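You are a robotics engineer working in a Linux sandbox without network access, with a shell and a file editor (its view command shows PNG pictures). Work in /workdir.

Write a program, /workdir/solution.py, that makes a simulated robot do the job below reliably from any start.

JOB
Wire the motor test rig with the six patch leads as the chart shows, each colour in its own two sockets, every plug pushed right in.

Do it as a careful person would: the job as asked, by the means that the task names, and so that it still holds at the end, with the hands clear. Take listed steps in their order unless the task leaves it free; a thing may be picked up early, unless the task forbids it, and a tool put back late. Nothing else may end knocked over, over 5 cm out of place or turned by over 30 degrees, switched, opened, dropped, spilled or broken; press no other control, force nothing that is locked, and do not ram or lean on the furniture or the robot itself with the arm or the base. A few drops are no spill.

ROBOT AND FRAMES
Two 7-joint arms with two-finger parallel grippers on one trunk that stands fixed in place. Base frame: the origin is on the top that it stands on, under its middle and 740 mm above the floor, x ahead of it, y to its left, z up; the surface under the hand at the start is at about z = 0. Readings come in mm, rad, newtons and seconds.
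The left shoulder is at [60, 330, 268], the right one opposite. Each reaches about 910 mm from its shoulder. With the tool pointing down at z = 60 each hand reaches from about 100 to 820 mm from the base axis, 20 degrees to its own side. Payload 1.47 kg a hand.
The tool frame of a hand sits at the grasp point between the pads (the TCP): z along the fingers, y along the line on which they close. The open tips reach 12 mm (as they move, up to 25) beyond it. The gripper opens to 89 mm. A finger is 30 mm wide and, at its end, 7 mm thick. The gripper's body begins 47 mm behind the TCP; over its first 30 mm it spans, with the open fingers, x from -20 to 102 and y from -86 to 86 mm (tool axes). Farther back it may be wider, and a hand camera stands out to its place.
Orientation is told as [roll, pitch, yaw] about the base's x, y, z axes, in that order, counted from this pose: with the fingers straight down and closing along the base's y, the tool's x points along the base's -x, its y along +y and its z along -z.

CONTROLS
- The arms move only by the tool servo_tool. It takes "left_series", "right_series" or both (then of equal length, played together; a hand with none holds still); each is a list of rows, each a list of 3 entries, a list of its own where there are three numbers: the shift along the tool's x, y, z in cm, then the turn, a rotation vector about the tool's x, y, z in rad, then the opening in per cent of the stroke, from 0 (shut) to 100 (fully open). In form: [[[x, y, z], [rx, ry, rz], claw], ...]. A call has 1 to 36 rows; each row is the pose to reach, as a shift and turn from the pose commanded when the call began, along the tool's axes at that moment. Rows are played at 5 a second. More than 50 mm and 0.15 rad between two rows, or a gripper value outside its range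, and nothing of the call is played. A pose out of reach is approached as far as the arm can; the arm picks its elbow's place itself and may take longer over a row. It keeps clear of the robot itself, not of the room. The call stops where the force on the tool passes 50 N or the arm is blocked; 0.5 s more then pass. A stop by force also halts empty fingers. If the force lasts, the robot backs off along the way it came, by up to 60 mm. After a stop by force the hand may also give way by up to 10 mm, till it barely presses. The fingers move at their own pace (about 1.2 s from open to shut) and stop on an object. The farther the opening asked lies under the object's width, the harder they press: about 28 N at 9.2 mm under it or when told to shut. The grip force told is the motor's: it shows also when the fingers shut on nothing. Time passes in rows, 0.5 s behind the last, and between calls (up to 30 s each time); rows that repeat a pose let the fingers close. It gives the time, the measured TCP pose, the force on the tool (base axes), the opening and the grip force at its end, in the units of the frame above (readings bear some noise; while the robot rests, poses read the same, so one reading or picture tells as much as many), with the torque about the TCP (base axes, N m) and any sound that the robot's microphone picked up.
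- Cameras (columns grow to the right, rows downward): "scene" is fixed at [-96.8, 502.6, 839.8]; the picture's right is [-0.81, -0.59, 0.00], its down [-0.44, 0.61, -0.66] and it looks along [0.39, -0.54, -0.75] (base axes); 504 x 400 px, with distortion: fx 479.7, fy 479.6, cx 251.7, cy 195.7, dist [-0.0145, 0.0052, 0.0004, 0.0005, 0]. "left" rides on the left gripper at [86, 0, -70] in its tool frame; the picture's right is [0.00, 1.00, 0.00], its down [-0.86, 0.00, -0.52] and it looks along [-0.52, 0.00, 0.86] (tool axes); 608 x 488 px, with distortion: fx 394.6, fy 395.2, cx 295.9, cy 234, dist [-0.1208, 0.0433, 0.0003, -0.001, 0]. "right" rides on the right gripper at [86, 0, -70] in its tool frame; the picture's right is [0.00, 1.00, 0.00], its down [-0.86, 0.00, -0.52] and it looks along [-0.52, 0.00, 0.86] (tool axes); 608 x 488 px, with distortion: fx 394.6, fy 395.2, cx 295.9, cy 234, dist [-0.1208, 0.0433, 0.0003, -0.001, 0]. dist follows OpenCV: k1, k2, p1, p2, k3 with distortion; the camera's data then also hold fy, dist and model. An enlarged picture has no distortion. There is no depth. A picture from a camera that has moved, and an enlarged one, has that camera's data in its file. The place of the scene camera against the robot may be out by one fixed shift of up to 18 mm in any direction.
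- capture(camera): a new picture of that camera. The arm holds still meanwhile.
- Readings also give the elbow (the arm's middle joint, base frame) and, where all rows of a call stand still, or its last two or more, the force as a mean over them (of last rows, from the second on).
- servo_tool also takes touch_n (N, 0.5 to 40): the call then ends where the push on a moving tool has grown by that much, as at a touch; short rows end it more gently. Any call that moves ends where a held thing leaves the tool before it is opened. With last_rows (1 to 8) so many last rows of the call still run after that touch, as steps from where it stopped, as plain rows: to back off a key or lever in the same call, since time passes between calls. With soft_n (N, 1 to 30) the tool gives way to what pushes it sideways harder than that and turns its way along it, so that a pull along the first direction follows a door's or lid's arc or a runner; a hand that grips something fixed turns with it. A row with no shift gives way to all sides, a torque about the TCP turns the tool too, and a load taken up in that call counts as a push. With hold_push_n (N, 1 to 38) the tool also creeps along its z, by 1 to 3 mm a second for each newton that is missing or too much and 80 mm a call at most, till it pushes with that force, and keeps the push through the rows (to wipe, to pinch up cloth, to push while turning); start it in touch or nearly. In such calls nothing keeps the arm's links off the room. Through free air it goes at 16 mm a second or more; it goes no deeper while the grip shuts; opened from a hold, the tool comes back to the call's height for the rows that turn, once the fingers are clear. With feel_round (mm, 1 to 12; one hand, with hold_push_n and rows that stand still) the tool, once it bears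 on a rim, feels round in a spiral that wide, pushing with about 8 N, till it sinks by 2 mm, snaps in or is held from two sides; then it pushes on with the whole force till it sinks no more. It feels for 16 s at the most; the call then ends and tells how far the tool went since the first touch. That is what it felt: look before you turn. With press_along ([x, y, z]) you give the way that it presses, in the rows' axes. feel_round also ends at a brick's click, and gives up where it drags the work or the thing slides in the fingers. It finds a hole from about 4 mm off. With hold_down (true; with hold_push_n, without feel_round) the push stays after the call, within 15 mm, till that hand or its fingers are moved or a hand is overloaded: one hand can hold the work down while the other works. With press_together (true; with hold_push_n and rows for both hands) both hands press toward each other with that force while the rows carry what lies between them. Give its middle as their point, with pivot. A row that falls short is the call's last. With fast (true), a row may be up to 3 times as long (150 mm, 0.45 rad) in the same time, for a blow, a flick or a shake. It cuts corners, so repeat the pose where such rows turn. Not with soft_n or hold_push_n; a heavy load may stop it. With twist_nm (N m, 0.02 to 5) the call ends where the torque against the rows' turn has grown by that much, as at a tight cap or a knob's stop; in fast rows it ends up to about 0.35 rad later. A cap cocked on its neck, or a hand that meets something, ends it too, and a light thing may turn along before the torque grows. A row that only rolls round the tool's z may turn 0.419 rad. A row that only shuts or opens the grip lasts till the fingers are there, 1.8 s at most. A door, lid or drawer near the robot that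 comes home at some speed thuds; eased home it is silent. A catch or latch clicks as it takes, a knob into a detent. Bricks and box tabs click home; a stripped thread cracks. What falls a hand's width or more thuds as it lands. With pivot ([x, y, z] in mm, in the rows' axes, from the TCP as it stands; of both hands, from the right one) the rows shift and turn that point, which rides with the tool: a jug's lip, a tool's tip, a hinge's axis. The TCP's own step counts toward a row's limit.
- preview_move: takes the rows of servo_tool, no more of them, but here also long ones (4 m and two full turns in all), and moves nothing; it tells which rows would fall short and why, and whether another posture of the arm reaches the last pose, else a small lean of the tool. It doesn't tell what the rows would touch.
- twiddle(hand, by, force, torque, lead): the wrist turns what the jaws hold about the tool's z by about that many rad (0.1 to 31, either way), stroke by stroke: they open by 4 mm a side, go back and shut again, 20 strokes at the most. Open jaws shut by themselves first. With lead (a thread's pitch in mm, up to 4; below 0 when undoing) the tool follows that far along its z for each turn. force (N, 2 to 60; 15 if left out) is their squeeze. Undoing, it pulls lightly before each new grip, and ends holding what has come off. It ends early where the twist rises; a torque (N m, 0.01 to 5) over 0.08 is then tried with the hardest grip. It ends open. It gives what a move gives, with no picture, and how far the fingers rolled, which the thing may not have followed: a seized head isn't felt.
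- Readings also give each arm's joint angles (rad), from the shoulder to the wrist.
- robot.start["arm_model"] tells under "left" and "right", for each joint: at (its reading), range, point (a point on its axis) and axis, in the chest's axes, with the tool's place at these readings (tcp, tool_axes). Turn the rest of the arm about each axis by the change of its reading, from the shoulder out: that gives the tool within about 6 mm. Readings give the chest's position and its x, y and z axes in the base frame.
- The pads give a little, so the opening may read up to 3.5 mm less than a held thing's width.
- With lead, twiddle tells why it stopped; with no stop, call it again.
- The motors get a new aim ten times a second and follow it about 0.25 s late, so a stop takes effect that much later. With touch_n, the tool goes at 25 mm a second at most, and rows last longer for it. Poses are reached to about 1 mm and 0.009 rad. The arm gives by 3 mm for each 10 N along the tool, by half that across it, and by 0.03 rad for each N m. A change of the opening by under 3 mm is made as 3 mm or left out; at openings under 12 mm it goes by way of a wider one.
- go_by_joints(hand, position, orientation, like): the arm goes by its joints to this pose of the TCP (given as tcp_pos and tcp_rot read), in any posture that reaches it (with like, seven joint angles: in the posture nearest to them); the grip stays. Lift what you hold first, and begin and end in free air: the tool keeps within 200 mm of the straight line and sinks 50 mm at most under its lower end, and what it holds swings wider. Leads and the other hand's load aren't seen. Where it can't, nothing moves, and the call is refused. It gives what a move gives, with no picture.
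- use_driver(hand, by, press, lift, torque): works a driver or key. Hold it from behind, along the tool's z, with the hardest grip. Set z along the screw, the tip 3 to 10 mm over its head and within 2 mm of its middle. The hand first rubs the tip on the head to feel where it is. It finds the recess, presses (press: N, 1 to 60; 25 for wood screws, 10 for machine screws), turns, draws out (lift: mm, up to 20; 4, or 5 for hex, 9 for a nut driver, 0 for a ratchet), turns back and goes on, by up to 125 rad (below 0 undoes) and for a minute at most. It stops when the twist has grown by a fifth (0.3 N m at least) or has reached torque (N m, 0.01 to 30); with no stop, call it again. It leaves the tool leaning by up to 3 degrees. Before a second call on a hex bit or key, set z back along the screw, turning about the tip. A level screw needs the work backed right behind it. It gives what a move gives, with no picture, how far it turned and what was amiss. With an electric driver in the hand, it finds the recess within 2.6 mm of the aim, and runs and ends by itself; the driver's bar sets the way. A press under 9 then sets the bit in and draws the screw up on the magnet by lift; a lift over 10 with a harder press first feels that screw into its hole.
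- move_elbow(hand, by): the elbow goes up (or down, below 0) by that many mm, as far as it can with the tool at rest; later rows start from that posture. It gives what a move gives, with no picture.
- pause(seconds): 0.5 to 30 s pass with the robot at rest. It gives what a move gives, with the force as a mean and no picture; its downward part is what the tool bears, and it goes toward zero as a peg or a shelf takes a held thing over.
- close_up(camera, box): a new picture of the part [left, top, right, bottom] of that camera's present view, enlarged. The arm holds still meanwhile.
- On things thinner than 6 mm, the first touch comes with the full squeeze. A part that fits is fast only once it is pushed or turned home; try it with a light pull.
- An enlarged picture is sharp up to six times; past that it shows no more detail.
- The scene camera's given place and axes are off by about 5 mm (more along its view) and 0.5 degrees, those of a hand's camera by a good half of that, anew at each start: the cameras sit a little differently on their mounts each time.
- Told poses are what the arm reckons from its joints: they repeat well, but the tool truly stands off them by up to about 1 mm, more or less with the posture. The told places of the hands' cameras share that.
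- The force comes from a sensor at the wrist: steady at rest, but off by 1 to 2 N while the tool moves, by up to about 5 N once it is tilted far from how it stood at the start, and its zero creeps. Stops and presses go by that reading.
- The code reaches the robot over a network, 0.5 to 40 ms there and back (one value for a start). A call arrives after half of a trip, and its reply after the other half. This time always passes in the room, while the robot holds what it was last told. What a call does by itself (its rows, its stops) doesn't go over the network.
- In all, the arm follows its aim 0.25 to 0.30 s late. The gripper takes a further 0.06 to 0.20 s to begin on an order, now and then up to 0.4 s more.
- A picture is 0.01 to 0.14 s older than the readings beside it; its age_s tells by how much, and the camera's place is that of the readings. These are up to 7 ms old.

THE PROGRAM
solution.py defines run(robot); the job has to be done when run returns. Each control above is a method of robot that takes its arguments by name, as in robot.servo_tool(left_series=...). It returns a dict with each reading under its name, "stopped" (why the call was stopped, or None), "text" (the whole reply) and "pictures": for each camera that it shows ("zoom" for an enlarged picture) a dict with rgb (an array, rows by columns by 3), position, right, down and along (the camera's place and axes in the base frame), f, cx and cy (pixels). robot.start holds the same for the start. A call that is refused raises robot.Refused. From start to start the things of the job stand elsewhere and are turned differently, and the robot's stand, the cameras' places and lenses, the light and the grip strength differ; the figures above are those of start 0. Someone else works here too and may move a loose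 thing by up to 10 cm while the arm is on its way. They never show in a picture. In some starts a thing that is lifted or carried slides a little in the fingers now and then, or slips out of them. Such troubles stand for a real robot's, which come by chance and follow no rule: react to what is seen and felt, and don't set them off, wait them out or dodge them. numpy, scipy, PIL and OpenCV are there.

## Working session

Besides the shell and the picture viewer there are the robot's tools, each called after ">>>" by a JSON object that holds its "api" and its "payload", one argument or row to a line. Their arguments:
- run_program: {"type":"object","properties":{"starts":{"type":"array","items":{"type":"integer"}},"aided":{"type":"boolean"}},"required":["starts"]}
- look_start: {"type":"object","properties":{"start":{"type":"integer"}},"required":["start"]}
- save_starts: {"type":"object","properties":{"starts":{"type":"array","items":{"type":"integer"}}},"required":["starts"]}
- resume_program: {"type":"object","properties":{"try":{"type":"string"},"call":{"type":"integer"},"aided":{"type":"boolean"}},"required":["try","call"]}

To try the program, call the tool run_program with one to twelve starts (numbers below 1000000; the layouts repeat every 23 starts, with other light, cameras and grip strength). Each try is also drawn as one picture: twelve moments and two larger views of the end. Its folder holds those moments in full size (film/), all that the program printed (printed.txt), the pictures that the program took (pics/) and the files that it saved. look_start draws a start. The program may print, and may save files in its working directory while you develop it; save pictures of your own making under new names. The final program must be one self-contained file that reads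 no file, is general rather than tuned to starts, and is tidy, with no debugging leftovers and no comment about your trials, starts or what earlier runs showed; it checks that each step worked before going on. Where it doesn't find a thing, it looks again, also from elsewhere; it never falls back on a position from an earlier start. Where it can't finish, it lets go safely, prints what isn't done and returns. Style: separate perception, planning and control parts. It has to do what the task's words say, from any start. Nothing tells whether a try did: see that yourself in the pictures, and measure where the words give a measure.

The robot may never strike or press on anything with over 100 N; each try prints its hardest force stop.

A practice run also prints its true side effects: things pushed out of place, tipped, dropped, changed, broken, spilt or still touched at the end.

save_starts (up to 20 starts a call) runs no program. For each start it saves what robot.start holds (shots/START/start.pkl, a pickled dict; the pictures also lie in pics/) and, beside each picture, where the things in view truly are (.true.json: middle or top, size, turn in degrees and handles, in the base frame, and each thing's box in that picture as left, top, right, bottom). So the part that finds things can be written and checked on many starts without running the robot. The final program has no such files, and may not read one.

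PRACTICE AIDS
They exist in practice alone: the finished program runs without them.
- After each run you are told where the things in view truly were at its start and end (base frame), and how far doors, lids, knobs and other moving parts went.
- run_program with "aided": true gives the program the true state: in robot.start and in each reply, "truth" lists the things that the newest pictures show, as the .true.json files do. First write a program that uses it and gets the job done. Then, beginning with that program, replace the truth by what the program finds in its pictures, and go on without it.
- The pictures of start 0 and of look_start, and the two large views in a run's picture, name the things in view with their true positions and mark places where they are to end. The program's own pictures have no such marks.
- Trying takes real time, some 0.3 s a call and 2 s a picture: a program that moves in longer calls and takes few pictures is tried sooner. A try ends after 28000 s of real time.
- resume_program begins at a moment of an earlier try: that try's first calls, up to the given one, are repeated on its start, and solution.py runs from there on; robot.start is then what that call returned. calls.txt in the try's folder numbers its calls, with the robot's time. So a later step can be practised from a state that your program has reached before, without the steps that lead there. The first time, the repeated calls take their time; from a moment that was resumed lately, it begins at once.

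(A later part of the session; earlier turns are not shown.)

```bash
cd /workdir; cat src/k_control.py src/l_cell.py src/h_moves.py
```

```text
# ======================================================================
# Control: the robot's tools, with the latest readings
# ======================================================================

STROKE = 89.0
YIELDING = np.array([0.4, 0.4, 0.36])  # mm for each newton


class Setback(Exception):
    """A step didn't work; the job decides what to try next."""


class Arms:
    def __init__(self, robot):
        self.robot = robot
        self.kinematics = {hand: Kinematics(robot.start, hand) for hand in HANDS}
        self.calibrations = {hand: Calibration(self.kinematics[hand]) for hand in HANDS}
        self.told_poses, self.poses, self.joints, self.openings, self.forces = {}, {}, {}, {}, {}
        self._read(robot.start)
        self.claws = {hand: float(np.clip(100 * self.openings[hand] / STROKE, 0, 100)) for hand in HANDS}

    def _read(self, reply):
        self.swaying = False
        for hand in HANDS:
            if hand + "_tcp_pos" in reply:
                self.told_poses[hand] = np.r_[reply[hand + "_tcp_pos"], reply[hand + "_tcp_rot"]]
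                self.joints[hand] = np.array(reply[hand + "_joint angles"], float)
                self.poses[hand] = self.calibrations[hand].pose(self.told_poses[hand], self.joints[hand])
                self.openings[hand] = reply[hand + "_opening"]
                self.forces[hand] = np.array(reply[hand + "_ft_force"], float)
        return reply

    def play(self, routes, **options):
        """Plays equally long routes of closely spaced poses, one for each hand that moves; returns the last reply."""
        for first in range(0, max(map(len, routes.values())), 22):
            series = {}
            for hand, route in routes.items():
                now, part = self.poses[hand], np.asarray(route[first:first + 22])
                frame = frames_of(now)
                shifts, turns = (part[:, :3] - now[:3]) @ frame / 10, turn_between(frame, frames_of(part))
                series[hand + "_series"] = [[shift.tolist(), spin.tolist(), self.claws[hand]] for shift, spin in zip(shifts, turns)]
            try:
                reply = self._read(self.robot.servo_tool(**series, **options))
            except self.robot.Refused as refusal:
                raise Setback(f"a move was refused: {refusal}") from refusal
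            if reply["stopped"]:
                break
        return reply

    def follow(self, hand, route, opening=None, **options):
        if opening is not None:
            self.claws[hand] = float(np.clip(100 * opening / STROKE, 0, 100))
        return self.play({hand: route}, **options)

    def move(self, hand, goal, step=35.0, **options):
        """A straight move, in rows of `step` mm at most."""
        return self.follow(hand, straight_route(self.poses[hand], goal, step), **options)

    def reach_together(self, ways, step=30.0):
        """Takes one hand or both through free air by way of some poses, and checks that they got there."""
        routes = {hand: [self.poses[hand]] for hand in ways}
        for goals in zip(*ways.values()):
            count = max(len(straight_route(route[-1], goal, step)) for route, goal in zip(routes.values(), goals))
            for route, goal in zip(routes.values(), goals):
                route += list(straight_route(route[-1], goal, step, count))
        reply = self.play({hand: route[1:] for hand, route in routes.items()})
        for hand, route in routes.items():
            miss = np.linalg.norm(self.poses[hand][:3] - route[-1][:3])
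            slant = np.linalg.norm(turn_between(frames_of(self.poses[hand]), frames_of(route[-1])))
            if miss > 4.0 or slant > 0.05:
                raise Setback(f"the {hand} hand fell {miss:.0f} mm and {slant:.2f} rad short: {reply['stopped']}")

    def reach_through(self, hand, poses, step=30.0):
        self.reach_together({hand: poses}, step)

    def wait(self, seconds):
        self._read(self.robot.pause(seconds=seconds))

    def push(self, hand, force, unloaded):
        """One step toward a straight downward push. The hand gives way to side loads, which would wedge a pin."""
        excess = self.forces[hand] - unloaded - force * UP
        self.follow(hand, [shifted(self.poses[hand], np.clip(YIELDING * excess, -3.5, [3.5, 3.5, 10.0]))])

    def set_opening(self, hand, opening):
        return self.follow(hand, [self.poses[hand]], opening)

    def swing(self, hand, joints):
        """A straight move of the joints; a long or refused one is cut short. Returns its aim, or None."""
        start = self.joints[hand]
        longest = min(1.0, 1.7 / (np.abs(joints - start).max() + 1e-9))
        for share in (longest, longest / 2, longest / 4):
            aim = start + share * (joints - start)
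            tcp, tool, _, _ = self.kinematics[hand].forward(aim[None])
            pose = pose_of(tcp[0], tool[0])
            try:
                reply = self._read(self.robot.go_by_joints(hand=hand, position=pose[:3].tolist(),
                                                           orientation=pose[3:].tolist(), like=aim.tolist()))
            except self.robot.Refused:
                continue
            self.swaying = True
            if reply["stopped"]:
                raise Setback(f"the {hand} arm was stopped: {reply['stopped']}")
            return aim
        return None

    def picture(self, camera, box=None):
        if self.swaying:
            self.wait(0.5)
        if box is None:
            return self.robot.capture(camera=camera)["pictures"][camera]
        return self.robot.close_up(camera=camera, box=[int(round(edge)) for edge in box])["pictures"]["zoom"]

    def view(self, hand):
        return self.calibrations[hand].view(self.picture(hand), self.joints[hand])

    def camera(self, hand):
        """The hand's camera as it stands now, without a new picture."""
        pose = self.told_poses[hand]
        right, down, along = (frames_of(pose) @ CAMERA_AXES).T
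        place = dict(position=carried(pose, CAMERA_PLACE[None])[0], right=right, down=down, along=along)
        return self.calibrations[hand].view({**self.robot.start["pictures"][hand], **place}, self.joints[hand])

    def enlarged(self, hand, points, border):
        """An enlarged view of the points, with a border in mm round them."""
        points, camera = np.atleast_2d(points), self.camera(hand)
        uv = camera.project(points)
        pad = border * camera.px_per_mm(points.mean(0))
        low, high = uv.min(0) - pad, uv.max(0) + pad
        half = np.clip(((high - low) / camera.size).max(), 1 / 6, 1.0) * camera.size / 2
        centre = np.clip((low + high) / 2, half, camera.size - half)
        return self.calibrations[hand].view(self.picture(hand, np.r_[centre - half, centre + half]), self.joints[hand])


# ======================================================================
# Control: getting about the workstation and looking at things
# ======================================================================

class Cell:
    """The two arms in their room."""

    def __init__(self, robot):
        self.arms = Arms(robot)
        self.rng = np.random.default_rng(0)
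        self.parked = set()
        rig, lead = locate_rig([View(picture) for picture in robot.start["pictures"].values()])
        if lead < 1.2:
            rig, lead = locate_rig([View(self.arms.picture(camera)) for camera in ("scene",) + HANDS])
        if lead < 1.1:
            raise Setback("the rig is not to be seen")
        self.room = Room(rig, self.arms.kinematics, self.arms.joints)

    @property
    def rig(self):
        return self.room.rig

    def go(self, hand, goal):
        """Brings an arm through free air to a posture, or to one near it of the same pose. Tells whether it could."""
        path = []
        for _ in range(12):
            if np.abs(self.arms.joints[hand] - goal).max() < 0.01:
                return True
            path = path or free_path(self.room, hand, goal, self.rng)
            if not path:
                return False
            self.parked.discard(hand)
            aim = self.arms.swing(hand, path[0])
            if aim is None:
                return False
            off = np.abs(self.arms.joints[hand] - aim).max()
            if np.allclose(aim, goal):
                return off < 0.3
            path = [] if off > 0.06 else path[int(np.allclose(aim, path[0])):]
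        return False

    def go_to_best(self, hand, joints, costs):
        for k in np.argsort(costs)[:4]:
            if np.isfinite(costs[k]) and self.go(hand, joints[k]):
                return
        raise Setback(f"the {hand} arm has no way to get there")

    def park(self, hand):
        if hand not in self.parked:
            self.go_to_best(hand, *parking_choices(self.room, hand))
            self.parked.add(hand)

    def room_for(self, hand):
        return self.room if other_hand(hand) in self.parked else cleared_for(self.room, hand)

    def hands_for(self, point):
        """Both hands, the handier for a place first."""
        return sorted(HANDS, key=lambda hand: np.linalg.norm((point - self.arms.kinematics[hand].shoulder)[:2])
                      + 150 * (hand in self.parked))

    def aim_camera(self, points, distance, **wishes):
        """Brings the camera of either hand to look at some points, and returns that hand."""
        choices = []
        for hand in self.hands_for(np.atleast_2d(points).mean(0)):
            joints, costs = look_choices(self.room_for(hand), hand, points, distance, **wishes)
            choices.append((costs.min(initial=np.inf) + 2.0 * len(choices), hand, joints, costs))
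            if choices[0][0] < 5.0:
                break
        for _, hand, joints, costs in sorted(choices, key=lambda choice: choice[0]):
            try:
                self.park(other_hand(hand))
                self.go_to_best(hand, joints, costs)
                return hand
            except Setback:
                continue
        raise Setback("neither camera can be brought there")

    def sight_sockets_from_round_about(self, hand):
        """Looks at the sockets in widely different postures: (hand, joints, picture, sightings) for each look."""
        self.park(other_hand(hand))
        sockets = self.rig.to_base(SOCKET_POINTS)
        sockets = sockets[np.argsort(np.abs(sockets[:, 1] - self.arms.kinematics[hand].shoulder[1]))]
        groups, looks = (sockets[:6], sockets[3:9], sockets[6:]), []
        for number in range(15):
            toward = unit(0.45 * level(2.4 * number) - UP)
            joints, costs = look_choices(self.room, hand, groups[number % 3], 260.0, toward)
            for _, earlier, _, _ in looks:
                costs += 5.0 * np.exp(-((joints - earlier) ** 2).sum(1) / 3.0)
            if len(looks) == 7 or costs.min(initial=np.inf) > 9.0:
                continue
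            try:
                self.go_to_best(hand, joints, costs)
            except Setback:
                continue
            picture = self.arms.picture(hand)
            seen = sight_sockets(View(picture), self.rig)
            if len(seen) >= 5:
                looks.append((hand, self.arms.joints[hand], picture, seen))
        if len(looks) < 3:
            raise Setback(f"the {hand} camera doesn't find the sockets")
        return looks

    def calibrate(self):
        """Measures the rig's place and what the arms and their cameras are off by."""
        looks = [look for hand in HANDS for look in self.sight_sockets_from_round_about(hand)]
        rig, self.arms.calibrations, misfit = calibrate(looks, self.rig, self.arms.kinematics)
        debug("calib", rig.place, round(misfit, 2), [len(s[3]) for s in looks])
        if misfit > 2.0:
            raise Setback("the sockets seen don't fit the rig")
        self.room = Room(rig, self.arms.kinematics, self.arms.joints)

    def read_wiring(self):
        """Finds the chart, and reads from it the two sockets of each colour."""
        guess, views = Chart(self.rig.to_base([180.0, 0.0, 0.0]), self.rig.place[2]), []
        points = guess.drawn(grid([-150, 0, 140], [-230, 0, 230]))
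        for _ in range(4):
            views.append(self.arms.view(self.aim_camera(points, 480.0, toward=-guess.facing, unlike=views)))
            chart, share = locate_chart(views[-1], self.rig)
            wiring = read_chart(views[-1], chart) if share > 0.8 else None
            if wiring:
                self.room.chart = chart
                return wiring
        raise Setback("the chart can't be read")


# ======================================================================
# Planning: moves through free air, and where to look from
# ======================================================================

SIGHT = unit(CAMERA_AXES @ [0.0, -0.22, 1.0])
JOINT_WEIGHTS = np.array([1.0, 1.0, 1.0, 1.0, 0.8, 0.8, 0.6])
SAFE_MARGIN = 20.0


def travel_cost(start, goals):
    change = np.abs(goals - start) * JOINT_WEIGHTS
    return change.max(-1) + 0.15 * change.sum(-1)


def tightness(margin):
    """A cost that grows as a clearance shrinks."""
    return np.where(margin > 0, (np.maximum(45 - margin, 0) / 22) ** 2, np.inf)


def free_path(room, hand, goal, rng):
    """Postures that lead to the goal by straight joint moves, or None."""
    start = room.joints[hand]
    need = min(SAFE_MARGIN, *(room.arm_margin(hand, np.array([start, goal]), True) - 3))

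    def clear(a, b):
        a, b = (x.copy() for x in np.broadcast_arrays(np.atleast_2d(a), np.atleast_2d(b)))
        good = np.ones(len(a), bool)
        for shares in (np.arange(1, 4) / 4, np.arange(1, 16, 2) / 16, np.r_[2:32:8, 6:32:8, 1:32:2] / 32):
            if good.any():
                between = a[good, None] + shares[:, None] * (b - a)[good, None]
                good[good] = room.arm_margin(hand, between.reshape(-1, 7), True).reshape(-1, len(shares)).min(1) > need
        return good

    if clear(start, goal)[0]:
        return [goal]
    for attempt in range(1, 5):
        shares, spreads = rng.uniform(0, 1, (500, 1)) ** attempt, rng.uniform(0.1, 0.9, (500, 1))
        vias = start + shares * (goal - start) + spreads * rng.normal(size=(500, 7))
        vias = vias[room.arm_margin(hand, vias, True) > SAFE_MARGIN + 10]
        vias = vias[np.argsort(travel_cost(start, vias) + travel_cost(vias, goal))[:160 * attempt]]
        from_start, to_goal = clear(start, vias), clear(vias, goal)
        if (from_start & to_goal).any():
            return [vias[from_start & to_goal][0], goal]
        for first in vias[from_start][:25]:
            seconds = vias[to_goal][:25]
            linked = clear(first, seconds) if len(seconds) else np.zeros(0, bool)
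            if linked.any():
                return [first, seconds[linked][0], goal]
    return None


def in_picture(poses, points):
    """For each pose, which points the hand camera shows clear of the open fingers."""
    local = (points - carried(poses, CAMERA_PLACE[None])) @ (frames_of(poses) @ CAMERA_AXES)
    x, y = (local[..., i] / np.maximum(local[..., 2], 1.0) for i in range(2))
    return (np.abs(x) < 0.74) & (y > -0.58) & (y < 0.11)


def look_choices(room, hand, points, distance, toward=-UP, unlike=()):
    """Postures for a look at some points along about `toward`, with their costs; `unlike` lists earlier views."""
    points = np.atleast_2d(points)
    angles = grid([-0.4, 0.0, 0.4], np.arange(-1.05, 1.8, 0.35), np.arange(12) * np.pi / 6)
    poses = pose_with(CAMERA_PLACE + distance * SIGHT, points.mean(0), angles)
    sights = frames_of(poses) @ SIGHT
    costs = 5.0 * np.arccos(np.clip(sights @ toward, -1, 1)) ** 2 + 12.0 * (1 - in_picture(poses, points).mean(1))
    for earlier in unlike:
        before = unit(points.mean(0) - earlier.position)
        costs += 14.0 * np.maximum(0.5 - np.arccos(np.clip(sights @ before, -1, 1)), 0)
    best = np.argsort(costs)[:60]
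    joints, numbers = room.kinematics[hand].postures(poses[best], room.joints[hand])
    numbers = best[numbers]
    if len(joints) == 0:
        return joints, np.zeros(0)
    hidden = room.robot_hides(hand, joints, carried(poses[numbers], CAMERA_PLACE[None])[:, 0], points)
    return joints, (costs[numbers] + 12.0 * hidden.mean(1) + 0.6 * travel_cost(room.joints[hand], joints)
                    + tightness(room.arm_margin(hand, joints, True)))


def side_look_choices(room, hand, held, pose):
    """Postures for a look at the plug that the other hand holds at a pose, about along the line on which it closes."""
    plug, closing = held.carried_to(pose), frames_of(pose)[:, 1]
    options = [look_choices(room, hand, [plug.tip, plug.tip - 10 * plug.pin], distance, unit(side * closing - 0.45 * UP))
               for distance in (260.0, 380.0) for side in (1, -1)]
    return np.vstack([joints for joints, _ in options]), np.concatenate([costs for _, costs in options])


def parking_choices(room, hand):
    """Upright postures that leave the bench to the other arm, with their costs."""
    arm = room.kinematics[hand]
    bearings = np.sign(arm.shoulder[1]) * arm.sense * np.array([0.0, 0.3, 0.6, 0.9])
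    joints = np.array([[bearing, -0.45, 0.0, 1.5, 0.0, 1.9, 0.0] for bearing in bearings])
    joints[:, 6] = np.clip(room.joints[hand][6], -2.0, 2.0)
    return joints, 0.5 * (0.9 - np.abs(bearings)) + tightness(room.arm_margin(hand, joints, True))


def cleared_for(room, hand):
    """The room as it will be once the other arm is parked."""
    other = other_hand(hand)
    joints, costs = parking_choices(room.with_posture(hand, parking_choices(room, hand)[0][-1]), other)
    return room.with_posture(other, joints[costs.argmin()])
```

```bash
cd /workdir; cat src/i_grasp.py src/g_arm.py
```

```text
# ======================================================================
# Planning: how to take hold of a plug or a cable
# ======================================================================
# A plug is held by the upper half of its body, with the fingers slanting by up to 62 degrees to the pin.
# So one that lies flat can be picked up and then stood in a socket without a change of grip.

OPENING, AIR_OPENING, FINGER_END, PAD_INSET = 18.0, 25.0, 24.8, 1.0
SLANTS = np.radians([0, 20, 35, 45, 55, 62])
HAND_POINTS = hand_points(OPENING)
PLUG_SPHERES = np.array([(0, 0, z, BODY_RADIUS) for z in (-13, -8, -3, 2, 7)] + [(0, 0, z, 2) for z in (12, 18, 24)])
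BOOT_SPHERES = np.array([(7, 0, 0, 3.1), (10, 0, 0, 2.85), (13, 0, 0, 2.6), (16, 0, 0, 2.35)])


def finger_gaps(points, radii, inner, opening):
    """How far spheres, in the tool's axes, are from the room that the fingers sweep between two openings."""
    x, y, z = np.abs(points[..., 0]), np.abs(points[..., 1]), points[..., 2]
    gaps = [corner_distance(x - x1, np.maximum(inner / 2 - y, y - y1), z - z1) for _, x1, _, y1, _, z1 in hand_boxes(opening)[:2]]
    return (np.minimum(*gaps) - radii).min(-1)


def furniture_costs(room, poses):
    """The cost of the hand's nearness to the furniture; the fingertips may come down on a surface."""
    points = carried(poses, HAND_POINTS)
    tips = HAND_POINTS[:, 2] > 15
    beside = room.furniture_distance(points[:, tips] + 3 * UP).min(1) - 2.2
    rest = np.minimum(room.furniture_distance(points[:, ~tips]), room.stand_distance(points[:, ~tips]) - 8).min(1)
    return np.where((beside > 0) & (rest > 3.5), np.clip(1 - rest / 12, 0, 1) ** 2, np.inf)


def plug_costs(poses, others):
    """The cost of the hand's coming down on or near other plugs."""
    if not others:
        return np.zeros(len(poses))
    points = carried(poses, HAND_POINTS)
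    places = np.vstack([[p.top + 3 * p.pin, p.origin + 5 * p.pin, p.tip - 6 * p.pin - 3 * UP] for p in others])
    across, nearest = cKDTree(places[:, :2]).query(points[..., :2])
    gaps = np.hypot(across, np.maximum(points[..., 2] - places[nearest, 2], 0)).min(1) - BODY_RADIUS
    return 4.0 * np.clip(1 - gaps / 7, 0, 1.5) ** 2


def clutter_costs(clutter, rig, poses, inner, opening):
    """The cost of leads under the fingers, or between them and what they are to close on."""
    ys = np.arange(inner, opening / 2 + FINGER_THICKNESS + 0.6, 1.7)
    faces = np.vstack([grid(np.linspace(-15, 15, 16), ys, [FINGER_END]), grid([-15, 15], ys, FINGER_END - np.arange(2, 16, 2)),
                       grid(np.linspace(-8, 8, 7), opening / 2 + np.array([10, 13]), [FINGER_END - 9])])
    faces = np.vstack([faces, faces * [1, -1, 1]])
    points = carried(poses, faces)
    telling = (points[..., 2] < rig.height(points) + 4.5) | (np.abs(faces[:, 1]) < opening / 2)
    under, near = (np.clip((clutter.heights(points, margin) - points[..., 2]) / 2, 0, 1) for margin in (0, 2.5))
    return ((0.05 * under + 0.006 * near) * (1 + 3 * telling)).sum(1)


def rolled_down(plug):
    """A lying plug as it will be once a finger has come down on its slanting boot; and the angle that it rolls."""
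    side = unit(np.cross(UP, plug.pin))
    side *= np.sign(side @ plug.boot)
    angle = heading(side @ plug.frame)
    if abs(plug.pin[2]) > 0.5 or plug.boot[2] < 0 or abs(angle) > np.radians(58):
        return plug, 0.0
    return Plug(plug.origin - 1.0 * abs(angle) * side, plug.frame @ turn(angle * UP), plug.score), abs(angle)


def sphere_centres(plug, table):
    return table[:, :3] @ plug.frame.T + plug.origin


def in_tool(poses, points):
    """Points in the tool's axes at each pose."""
    return (points - poses[:, None, :3]) @ frames_of(poses)


def body_grasps(plug, spins, opening):
    """Poses of the tool for holding a plug such that it can be set in a socket; for each, the length along which the
    pads bear, their gap from the boot as they shut, and a cost."""
    slant, spin, depth, across = grid(SLANTS, spins, [-5, -3.4, -1.5, 0.5, 3], [-4, 0, 2.5, 4.5, 7]).T
    y = level(spin) @ plug.frame.T
    u = np.cross(y, plug.pin)
    cos, sin = np.cos(slant)[:, None], np.sin(slant)[:, None]
    frames = np.stack([cos * u - sin * plug.pin, y, sin * u + cos * plug.pin], -1)
    poses = pose_of(plug.origin + depth[:, None] * plug.pin - across[:, None] * frames[:, :, 0] - FINGER_END * frames[:, :, 2], frames)
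    axis = in_tool(poses, plug.origin + np.arange(BODY_TOP + 1.125, BODY_FOOT - 1, 0.25)[:, None] * plug.pin)
    contact = 0.25 * ((np.abs(axis[..., 0]) < FINGER_HALF_WIDTH - 0.8) & (axis[..., 2] < FINGER_END - PAD_INSET)).sum(1)
    overhang = depth + (across + FINGER_HALF_WIDTH) * np.sin(slant) - BODY_FOOT
    boot_gap = finger_gaps(in_tool(poses, sphere_centres(plug, BOOT_SPHERES)), BOOT_SPHERES[:, 3], 2 * BODY_RADIUS, opening)
    costs = 0.1 * np.maximum(overhang - 2, 0) ** 2 + 0.3 * slant ** 2
    good = (contact > 6.5) & (overhang < 6.5) & (boot_gap > -1.3)
    return poses[good], contact[good], boot_gap[good], costs[good]


def plug_grasps(room, plug, clutter, others):
    """Poses of the tool for taking a plug from above, with their costs."""
    level_spin = heading(np.cross(UP, plug.pin) @ plug.frame) if plug.tilt > 0.5 else 0.0
    poses, contact, boot_gap, costs = body_grasps(plug, level_spin + np.radians(np.r_[0:360:15, -7, 7, 173, 187]), OPENING)
    boot_way, body_way = (np.min([finger_gaps(in_tool(poses, sphere_centres(plug, table) - rise * UP), table[:, 3], OPENING, OPENING)
                                  for rise in range(3, 34, 5)], 0) for table in (BOOT_SPHERES, PLUG_SPHERES))
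    costs += (np.maximum(12 - contact, 0) / 3.5) ** 2 + 0.15 * np.maximum(1.0 - boot_gap, 0) + 0.2 * np.maximum(3.0 - body_way, 0)
    good = (boot_way > -0.5) & (body_way > 1.2) & (frames_of(poses)[:, 2, 2] < -0.45)
    poses, costs = poses[good], costs[good]
    if len(poses):
        costs += furniture_costs(room, poses)
    poses, costs = poses[np.isfinite(costs)], costs[np.isfinite(costs)]
    if len(poses):
        costs += plug_costs(poses, others)
    if len(poses) and clutter:
        costs += clutter_costs(clutter, room.rig, poses, BODY_RADIUS + 1.5, OPENING)
    return varied_best(poses, costs, 14 if plug.tilt > 0.5 else 36)


def hanging_grasps(plug, cable):
    """Poses of the tool for taking a plug that hangs by its cable, coming in along the fingers; with their costs."""
    poses, contact, boot_gap, costs = body_grasps(plug, np.radians(np.arange(0, 360, 15)), AIR_OPENING)
    costs += (np.maximum(15 - contact, 0) / 4.5) ** 2 + 0.5 * np.maximum(2.5 - boot_gap, 0)
    points = in_tool(poses, cable[1:])
    x, y, z = points[..., 0], np.abs(points[..., 1]), points[..., 2]
    shutting = finger_gaps(points, CABLE_RADIUS, 2 * BODY_RADIUS, AIR_OPENING)
    sweeping = np.min([corner_distance(np.maximum(x0 - x, x - x1), np.maximum(y0 - y, y - y1), z - z1)
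                       for x0, x1, y0, y1, _, z1 in hand_boxes(AIR_OPENING) if y1 > 0], 0) - CABLE_RADIUS
    wanted = 3.0 + 0.08 * np.linalg.norm(cable[1:] - plug.origin, axis=1)
    costs += 0.25 * np.maximum(3 - shutting, 0) + 2.5 * (np.maximum(1 - sweeping / wanted, 0) ** 2).max(1)
    upward = np.maximum(frames_of(poses)[:, 2, 2] + 0.2, 0)
    return varied_best(poses, costs + 4.0 * upward ** 2, 24)


def cable_pinches(room, clutter, colour, plug, others):
    """Points of the cable near a plug, the best first: (point, tool poses, their costs)."""
    points = clutter.points[colour]
    points = points[segment_distance(points, plug.top, plug.tip) > 17]
    places, ways, costs = [plug.boot_end + 2 * plug.boot], [plug.boot], [3.0 * (plug.score < SURE_SCORE)]
    for point in points[np.unique(np.round(points[:, :2] / 5), axis=0, return_index=True)[1]]:
        near = points[np.linalg.norm((points - point)[:, :2], axis=1) < 7]
        if len(near) > 12:
            _, spreads, axes = np.linalg.svd((near - near.mean(0))[:, :2], full_matrices=False)
            places.append(near.mean(0))
            ways.append(axes[0])
            costs.append(0.5 + np.linalg.norm(places[-1] - plug.boot_end) / 25 + 3 * spreads[1] / spreads[0])
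    options = []
    for place, way, cost in zip(places, ways, costs):
        turned, pitch, offset = grid([0, np.pi, 0.3, -0.3, np.pi + 0.3, np.pi - 0.3], [0, -0.35, 0.35], [-11, -5, 0, 5, 11]).T
        angles = np.c_[0 * pitch, pitch, heading(way) + turned]
        poses = np.array([pose_with(np.array([x, 0, FINGER_END]), place - 9 * UP, a) for x, a in zip(offset, angles)])
        tips = carried(poses, HAND_POINTS[HAND_POINTS[:, 2] > 15])
        poses = raised(poses, np.maximum((room.rig.height(tips, 1.0) - tips[..., 2]).max(1), 0))
        depth = FINGER_END - np.einsum("nj,nj->n", place - poses[:, :3], frames_of(poses)[:, :, 2])
        total = (cost + np.where(depth > 1.0, np.maximum(3 - depth, 0) / 4, np.inf) + 2 * pitch ** 2 + np.abs(np.sin(turned))
                 + furniture_costs(room, poses) + plug_costs(poses, others + [plug])
                 + 0.5 * clutter_costs(clutter, room.rig, poses, OPENING / 2, OPENING))
        options.append((place, *varied_best(poses, total, 6)))
    return sorted((option for option in options if len(option[2])), key=lambda option: option[2][0])


def varied_best(poses, costs, count):
    """The cheapest poses, leaving out those that are much like a cheaper one."""
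    frames, kept = frames_of(poses) if len(poses) else [], []
    for k in np.argsort(costs):
        like = [j for j in kept if np.linalg.norm(frames[j] - frames[k]) < min(0.15 + 0.05 * len(kept), 0.7)
                and np.linalg.norm(poses[j, :3] - poses[k, :3]) < 20]
        if not like and np.isfinite(costs[k]) and len(kept) < count:
            kept.append(k)
    return poses[kept], costs[kept]

# ======================================================================
# Planning: the arms' kinematics and the room round them
# ======================================================================

CAMERA_PLACE = np.array([86.0, 0.0, -70.0])
CAMERA_AXES = np.column_stack([[0, 1, 0], unit([-0.856, 0, -0.517]), unit([-0.517, 0, 0.856])])
FINGER_HALF_WIDTH, FINGER_THICKNESS = 15.0, 7.0


def finger_reach(opening):
    """How far the finger ends stand beyond the TCP."""
    return float(np.interp(opening, [0, 12, 25, 53, 89], [24.2, 24.8, 24.6, 21.7, 11.8]))


def hand_boxes(opening):
    """The gripper as boxes in the tool's axes: x from, x to, y from, y to, z from, z to."""
    gap, end = opening / 2, finger_reach(opening)
    finger = [(-15, 15, gap, gap + FINGER_THICKNESS, end - 39, end),
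              (-8, 8, gap, gap + 13.5, end - 39, end - 9),
              (-14, 14, gap + 3, gap + 19, -47, end - 39),
              (-7, 7, gap + 15, gap + 32, -47, end - 48),
              (-7, 7, gap + 30, 0.68 * gap + 56, -62, -36)]
    mirrored = [(x0, x1, -y1, -y0, z0, z1) for x0, x1, y0, y1, z0, z1 in finger]
    body = [(-22, 31, -54, 54, -77, -47), (-36, 37, -54, 54, -160, -77), (-56, -30, -30, 30, -121, -83),
            (74, 97, -13, 13, -88, -65), (85, 109, -13, 13, -100, -78)]
    return np.array(finger + mirrored + body, float)


def hand_points(opening, spacing=12.0):
    """Points along the edges and end faces of the gripper's boxes."""
    points = []
    for box in hand_boxes(opening):
        size = spacing * (1.0 if box[5] > -45 else 2.0)
        ticks = [np.linspace(box[2 * i], box[2 * i + 1], int(np.ceil((box[2 * i + 1] - box[2 * i]) / size)) + 1)
                 for i in range(3)]
        inside = grid(*ticks)
        faces = (inside == box[0::2]) | (inside == box[1::2])
        points.append(inside[(faces.sum(1) >= 2) | (inside[:, 2] == box[5])])
    return np.vstack(points)


class Kinematics:
    """One arm's joints, for many postures at once."""

    def __init__(self, start, hand):
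        model, chest = start["arm_model"][hand], np.array(start["chest position"], float)
        axes = np.array(start["chest axes"], float)
        self.rest, self.limits = np.array(model["at"]), np.array(model["range"])
        self.points, self.axes = np.array(model["point"]) @ axes + chest, unit(np.array(model["axis"]) @ axes)
        self.tcp, self.tool = np.array(model["tcp"]) @ axes + chest, (np.array(model["tool_axes"]) @ axes).T
        self.crosses = [np.cross(np.eye(3), axis) for axis in self.axes]
        self.shoulder, self.sense = self.points[0], np.sign(self.axes[0, 2])

    def forward(self, joints):
        """TCPs, tool frames, and a point on and the direction of each joint's axis."""
        frame, shift = np.tile(np.eye(3), (len(joints), 1, 1)), np.zeros((len(joints), 3))
        points, axes = np.empty((2, len(joints), 7, 3))
        change = (joints - self.rest)[..., None, None]
        for i, cross in enumerate(self.crosses):
            points[:, i], axes[:, i] = frame @ self.points[i] + shift, frame @ self.axes[i]
            frame = frame @ (np.eye(3) + np.sin(change[:, i]) * cross + (1 - np.cos(change[:, i])) * (cross @ cross))
            shift = points[:, i] - frame @ self.points[i]
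        return frame @ self.tcp + shift, frame @ self.tool, points, axes

    def approach(self, joints, poses, rounds):
        """Least joint motion toward the poses, as the servo makes it; and the error before the last round."""
        frames = frames_of(poses)
        for _ in range(rounds):
            tcp, tool, points, axes = self.forward(joints)
            error = np.hstack([(poses[..., :3] - tcp) / 300,
                               Rotation.from_matrix(frames @ tool.swapaxes(1, 2)).as_rotvec()])
            rates = np.concatenate([np.cross(axes, tcp[:, None] - points) / 300, axes], -1)
            change = (rates @ np.linalg.solve(rates.swapaxes(1, 2) @ rates + 1e-3 * np.eye(6), error[..., None]))[..., 0]
            joints = joints + change * np.minimum(1, 0.6 / (np.abs(change).max(1, keepdims=True) + 1e-9))
        return joints, np.linalg.norm(error, axis=1)

    def postures(self, poses, present):
        """Various postures that reach the poses, and the number of the pose that each belongs to."""
        seeds = np.array([(-swivel, 0.1, swivel, 1.9, wrist, 1.1, 0.0)
                          for swivel in (-1.4, -0.7, 0.0, 0.7, 1.4) for wrist in (-1.5, 0.0, 1.5)])
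        bearing = heading(poses[:, :3] - 250 * frames_of(poses)[:, :, 2] - self.shoulder)
        joints = seeds + (self.sense * bearing)[:, None, None] * np.eye(7)[0]
        joints = np.concatenate([joints, np.tile(present, (len(poses), 1, 1))], 1)
        numbers = np.repeat(np.arange(len(poses)), joints.shape[1])
        joints, wanted = joints.reshape(-1, 7), poses[numbers]
        spin = Rotation.from_matrix(self.forward(joints)[1].swapaxes(1, 2) @ frames_of(wanted)).as_quat()
        joints[:, 6] += self.sense * 2 * np.arctan2(spin[:, 2], spin[:, 3])
        joints, error = self.approach(joints, wanted, 12)
        joints[:, 0::2] = wrap(joints[:, 0::2])
        good = (error < 0.003) & (self.joint_margin(joints) > 0)
        joints, numbers = joints[good], numbers[good]
        _, first = np.unique(np.c_[numbers, np.round(joints / 0.35)], axis=0, return_index=True)
        return joints[first], numbers[first]

    def joint_margin(self, joints):
        """Distance from the joints' limits, a stretched elbow and an upper arm laid far back, as mm."""
        free = np.minimum(joints - self.limits[:, 0], self.limits[:, 1] - joints).min(-1)
        return 250 * (np.minimum.reduce([free, joints[..., 3] - 0.45, joints[..., 1] + 1.35]) - 0.04)

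    LINK_RADII = np.array([66, 66, 62, 56, 60, 62, 58, 56, 56, 50, 48, 50, 58, 50, 46, 62, 54, 30, 24, 34, 34], float)
    TOOL_SPHERES = np.array([(0, 0, -255), (0, 0, -185), (0, 0, -110), (0, 0, -55), (90, 0, -82), (0, 0, 2),
                             (0, 50, -18), (0, -50, -18)], float)
    UPPER_ARM, FOREARM, WHOLE = slice(0, 5), slice(8, 10), slice(None)
    WRIST_AND_HAND, TOOL, HAND = slice(-10, None), slice(-8, None), slice(-6, None)

    def spheres(self, joints):
        """Centres of the spheres that stand for the links, their side housings and the hand."""
        tcp, tool, points, axes = self.forward(joints)
        shoulder, upper, elbow, wrist = (points[:, i] for i in (0, 2, 3, 4))
        rise, forearm = upper - shoulder, axes[:, 4] * ((elbow - wrist) * axes[:, 4]).sum(-1, keepdims=True)
        links = [shoulder, shoulder + 65 * axes[:, 1], shoulder + 0.3 * rise + 55 * axes[:, 1],
                 shoulder + 0.45 * rise, shoulder + 0.8 * rise, elbow + 18 * axes[:, 3], elbow - 55 * axes[:, 3],
                 wrist + 0.8 * forearm - 55 * axes[:, 3], wrist + 0.78 * forearm, wrist + 0.55 * forearm,
                 wrist + 0.3 * forearm - 20 * axes[:, 5], wrist - 55 * axes[:, 5], wrist]
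        return np.concatenate([np.stack(links, 1), self.TOOL_SPHERES @ tool.swapaxes(1, 2) + tcp[:, None]], 1)

    @classmethod
    def apart(cls, centres, part, other_centres, other_part):
        """Least clearance between two parts, of one arm or of both, for each posture."""
        a, b = centres[:, part], other_centres[:, other_part]
        squares = (a ** 2).sum(-1)[:, :, None] + (b ** 2).sum(-1)[:, None] - 2 * a @ b.swapaxes(1, 2)
        return (np.sqrt(np.maximum(squares, 0)) - cls.LINK_RADII[part, None] - cls.LINK_RADII[other_part]).min((1, 2))


def segment_distance(points, a, b):
    along = np.clip((points - a) @ (b - a) / ((b - a) @ (b - a) + 1e-9), 0, 1)
    return np.linalg.norm(points - a - along[..., None] * (b - a), axis=-1)


class Room:
    """Clearances from the furniture and from the robot itself; `joints` holds both arms' present postures."""

    POST = [((0, 0, 0), (0, 0, 70), 52), ((55, 0, 90), (-90, 0, 90), 40),
            ((-24, 0, 100), (-165, 0, 720), 24), ((-165, 0, 720), (-60, 0, 980), 60)]
    LEAD_HEIGHT = 25.0

    def __init__(self, rig, kinematics, joints):
        self.rig, self.kinematics, self.joints = rig, kinematics, joints
        self.lead = None  # the room taken by a lead that hangs from a hand: two ends and a radius
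        self.chart = Chart(rig.to_base([135.0, 0.0, 0.0]), rig.place[2], half_width=290.0)
        self.columns = {hand: [(lifted(k.shoulder, 0), k.shoulder, 50), (lifted(k.shoulder, -50),) * 2 + (82,)]
                        for hand, k in kinematics.items()}

    def with_posture(self, hand, joints):
        """The room as it would be with one arm in another posture."""
        room = copy.copy(self)
        room.joints = {**self.joints, hand: joints}
        return room

    def furniture_distance(self, points):
        """Distance from the table, the blocks on it, the chart and the walls; below zero inside them."""
        local = self.rig.to_local(points)
        x, y, z = local[..., 0], local[..., 1], local[..., 2]
        distance = np.minimum.reduce([z, y - SIDE_WALL_Y, BACK_WALL_X - x, self.chart.distance(points)])
        for x0, x1, y0, y1, top in BLOCKS:
            block = corner_distance(np.maximum(x0 - x, x - x1), np.maximum(y0 - y, y - y1), z - top)
            distance = np.minimum(distance, block)
        return distance

    def stand_distance(self, points, hands=HANDS):
        """Distance from the robot's post and the arms' columns."""
        capsules = self.POST + [capsule for hand in hands for capsule in self.columns[hand]]
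        return np.min([segment_distance(points, np.array(a, float), np.array(b, float)) - r for a, b, r in capsules], 0)

    def is_open_ground(self, eye, point):
        """Whether a point is one where a lead can lie, with neither the chart nor the robot's stand before it."""
        local = self.rig.to_local(point)
        sight = np.linspace(point, eye, 80)
        return bool(not within(TRAY, local) and not within(NEIGHBOURS[0], local) and not within(MOTOR, local, -6)
                    and SIDE_WALL_Y < local[1] and local[0] < BACK_WALL_X and self.stand_distance(sight).min() > 0
                    and not self.chart.hides(eye, point))

    def arm_margin(self, hand, joints, with_hand=False):
        """Least clearance of each posture; the leads, and the hand against the furniture, count only if asked."""
        arm, other = self.kinematics[hand], other_hand(hand)
        centres, radii = arm.spheres(joints), arm.LINK_RADII
        fixed = np.minimum(self.furniture_distance(centres), self.stand_distance(centres, [other]))
        fixed[:, 8:] = np.minimum(fixed[:, 8:], self.stand_distance(centres[:, 8:], [hand]))
        fixed[:, arm.HAND] += -self.LEAD_HEIGHT if with_hand else np.inf
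        if with_hand and self.lead:
            fixed = np.minimum(fixed, segment_distance(centres, *self.lead[:2]) - self.lead[2])
        return np.minimum.reduce([
            (fixed - radii).min(1), arm.joint_margin(joints),
            arm.apart(centres, arm.WRIST_AND_HAND, centres, arm.UPPER_ARM), arm.apart(centres, arm.HAND, centres, arm.FOREARM),
            arm.apart(centres, arm.WHOLE, self.kinematics[other].spheres(self.joints[other][None]), arm.WHOLE) - 15])

    def arms_apart(self, postures):
        """Clearance between the arms; `postures` holds as many for the one hand as for the other."""
        left, right = (self.kinematics[hand].spheres(postures[hand]) for hand in HANDS)
        return Kinematics.apart(left, Kinematics.WHOLE, right, Kinematics.WHOLE) - 15

    def robot_hides(self, hand, joints, eyes, points):
        """For each posture of an arm and its camera's place: which of the points lie behind a part of the robot."""
        arm, other = self.kinematics[hand], other_hand(hand)
        still = list(zip(self.kinematics[other].spheres(self.joints[other][None])[0], arm.LINK_RADII))
        for a, b, radius in self.POST + [column[0] for column in self.columns.values()]:
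            count = int(np.linalg.norm(np.subtract(b, a)) / radius) + 2
            still += [(centre, radius) for centre in np.linspace(a, b, count)]
        centres = np.concatenate([arm.spheres(joints)[:, :12], np.tile([c for c, _ in still], (len(joints), 1, 1))], 1)
        radii = np.r_[arm.LINK_RADII[:12], [r for _, r in still]]
        sights, offsets = points - eyes[:, None], centres - eyes[:, None]
        along = np.clip(unit(sights) @ offsets.swapaxes(1, 2), 0, np.linalg.norm(sights, axis=-1, keepdims=True))
        beside = (offsets ** 2).sum(-1)[:, None] - 2 * along * (unit(sights) @ offsets.swapaxes(1, 2)) + along ** 2
        return (beside < radii ** 2).any(-1)
```

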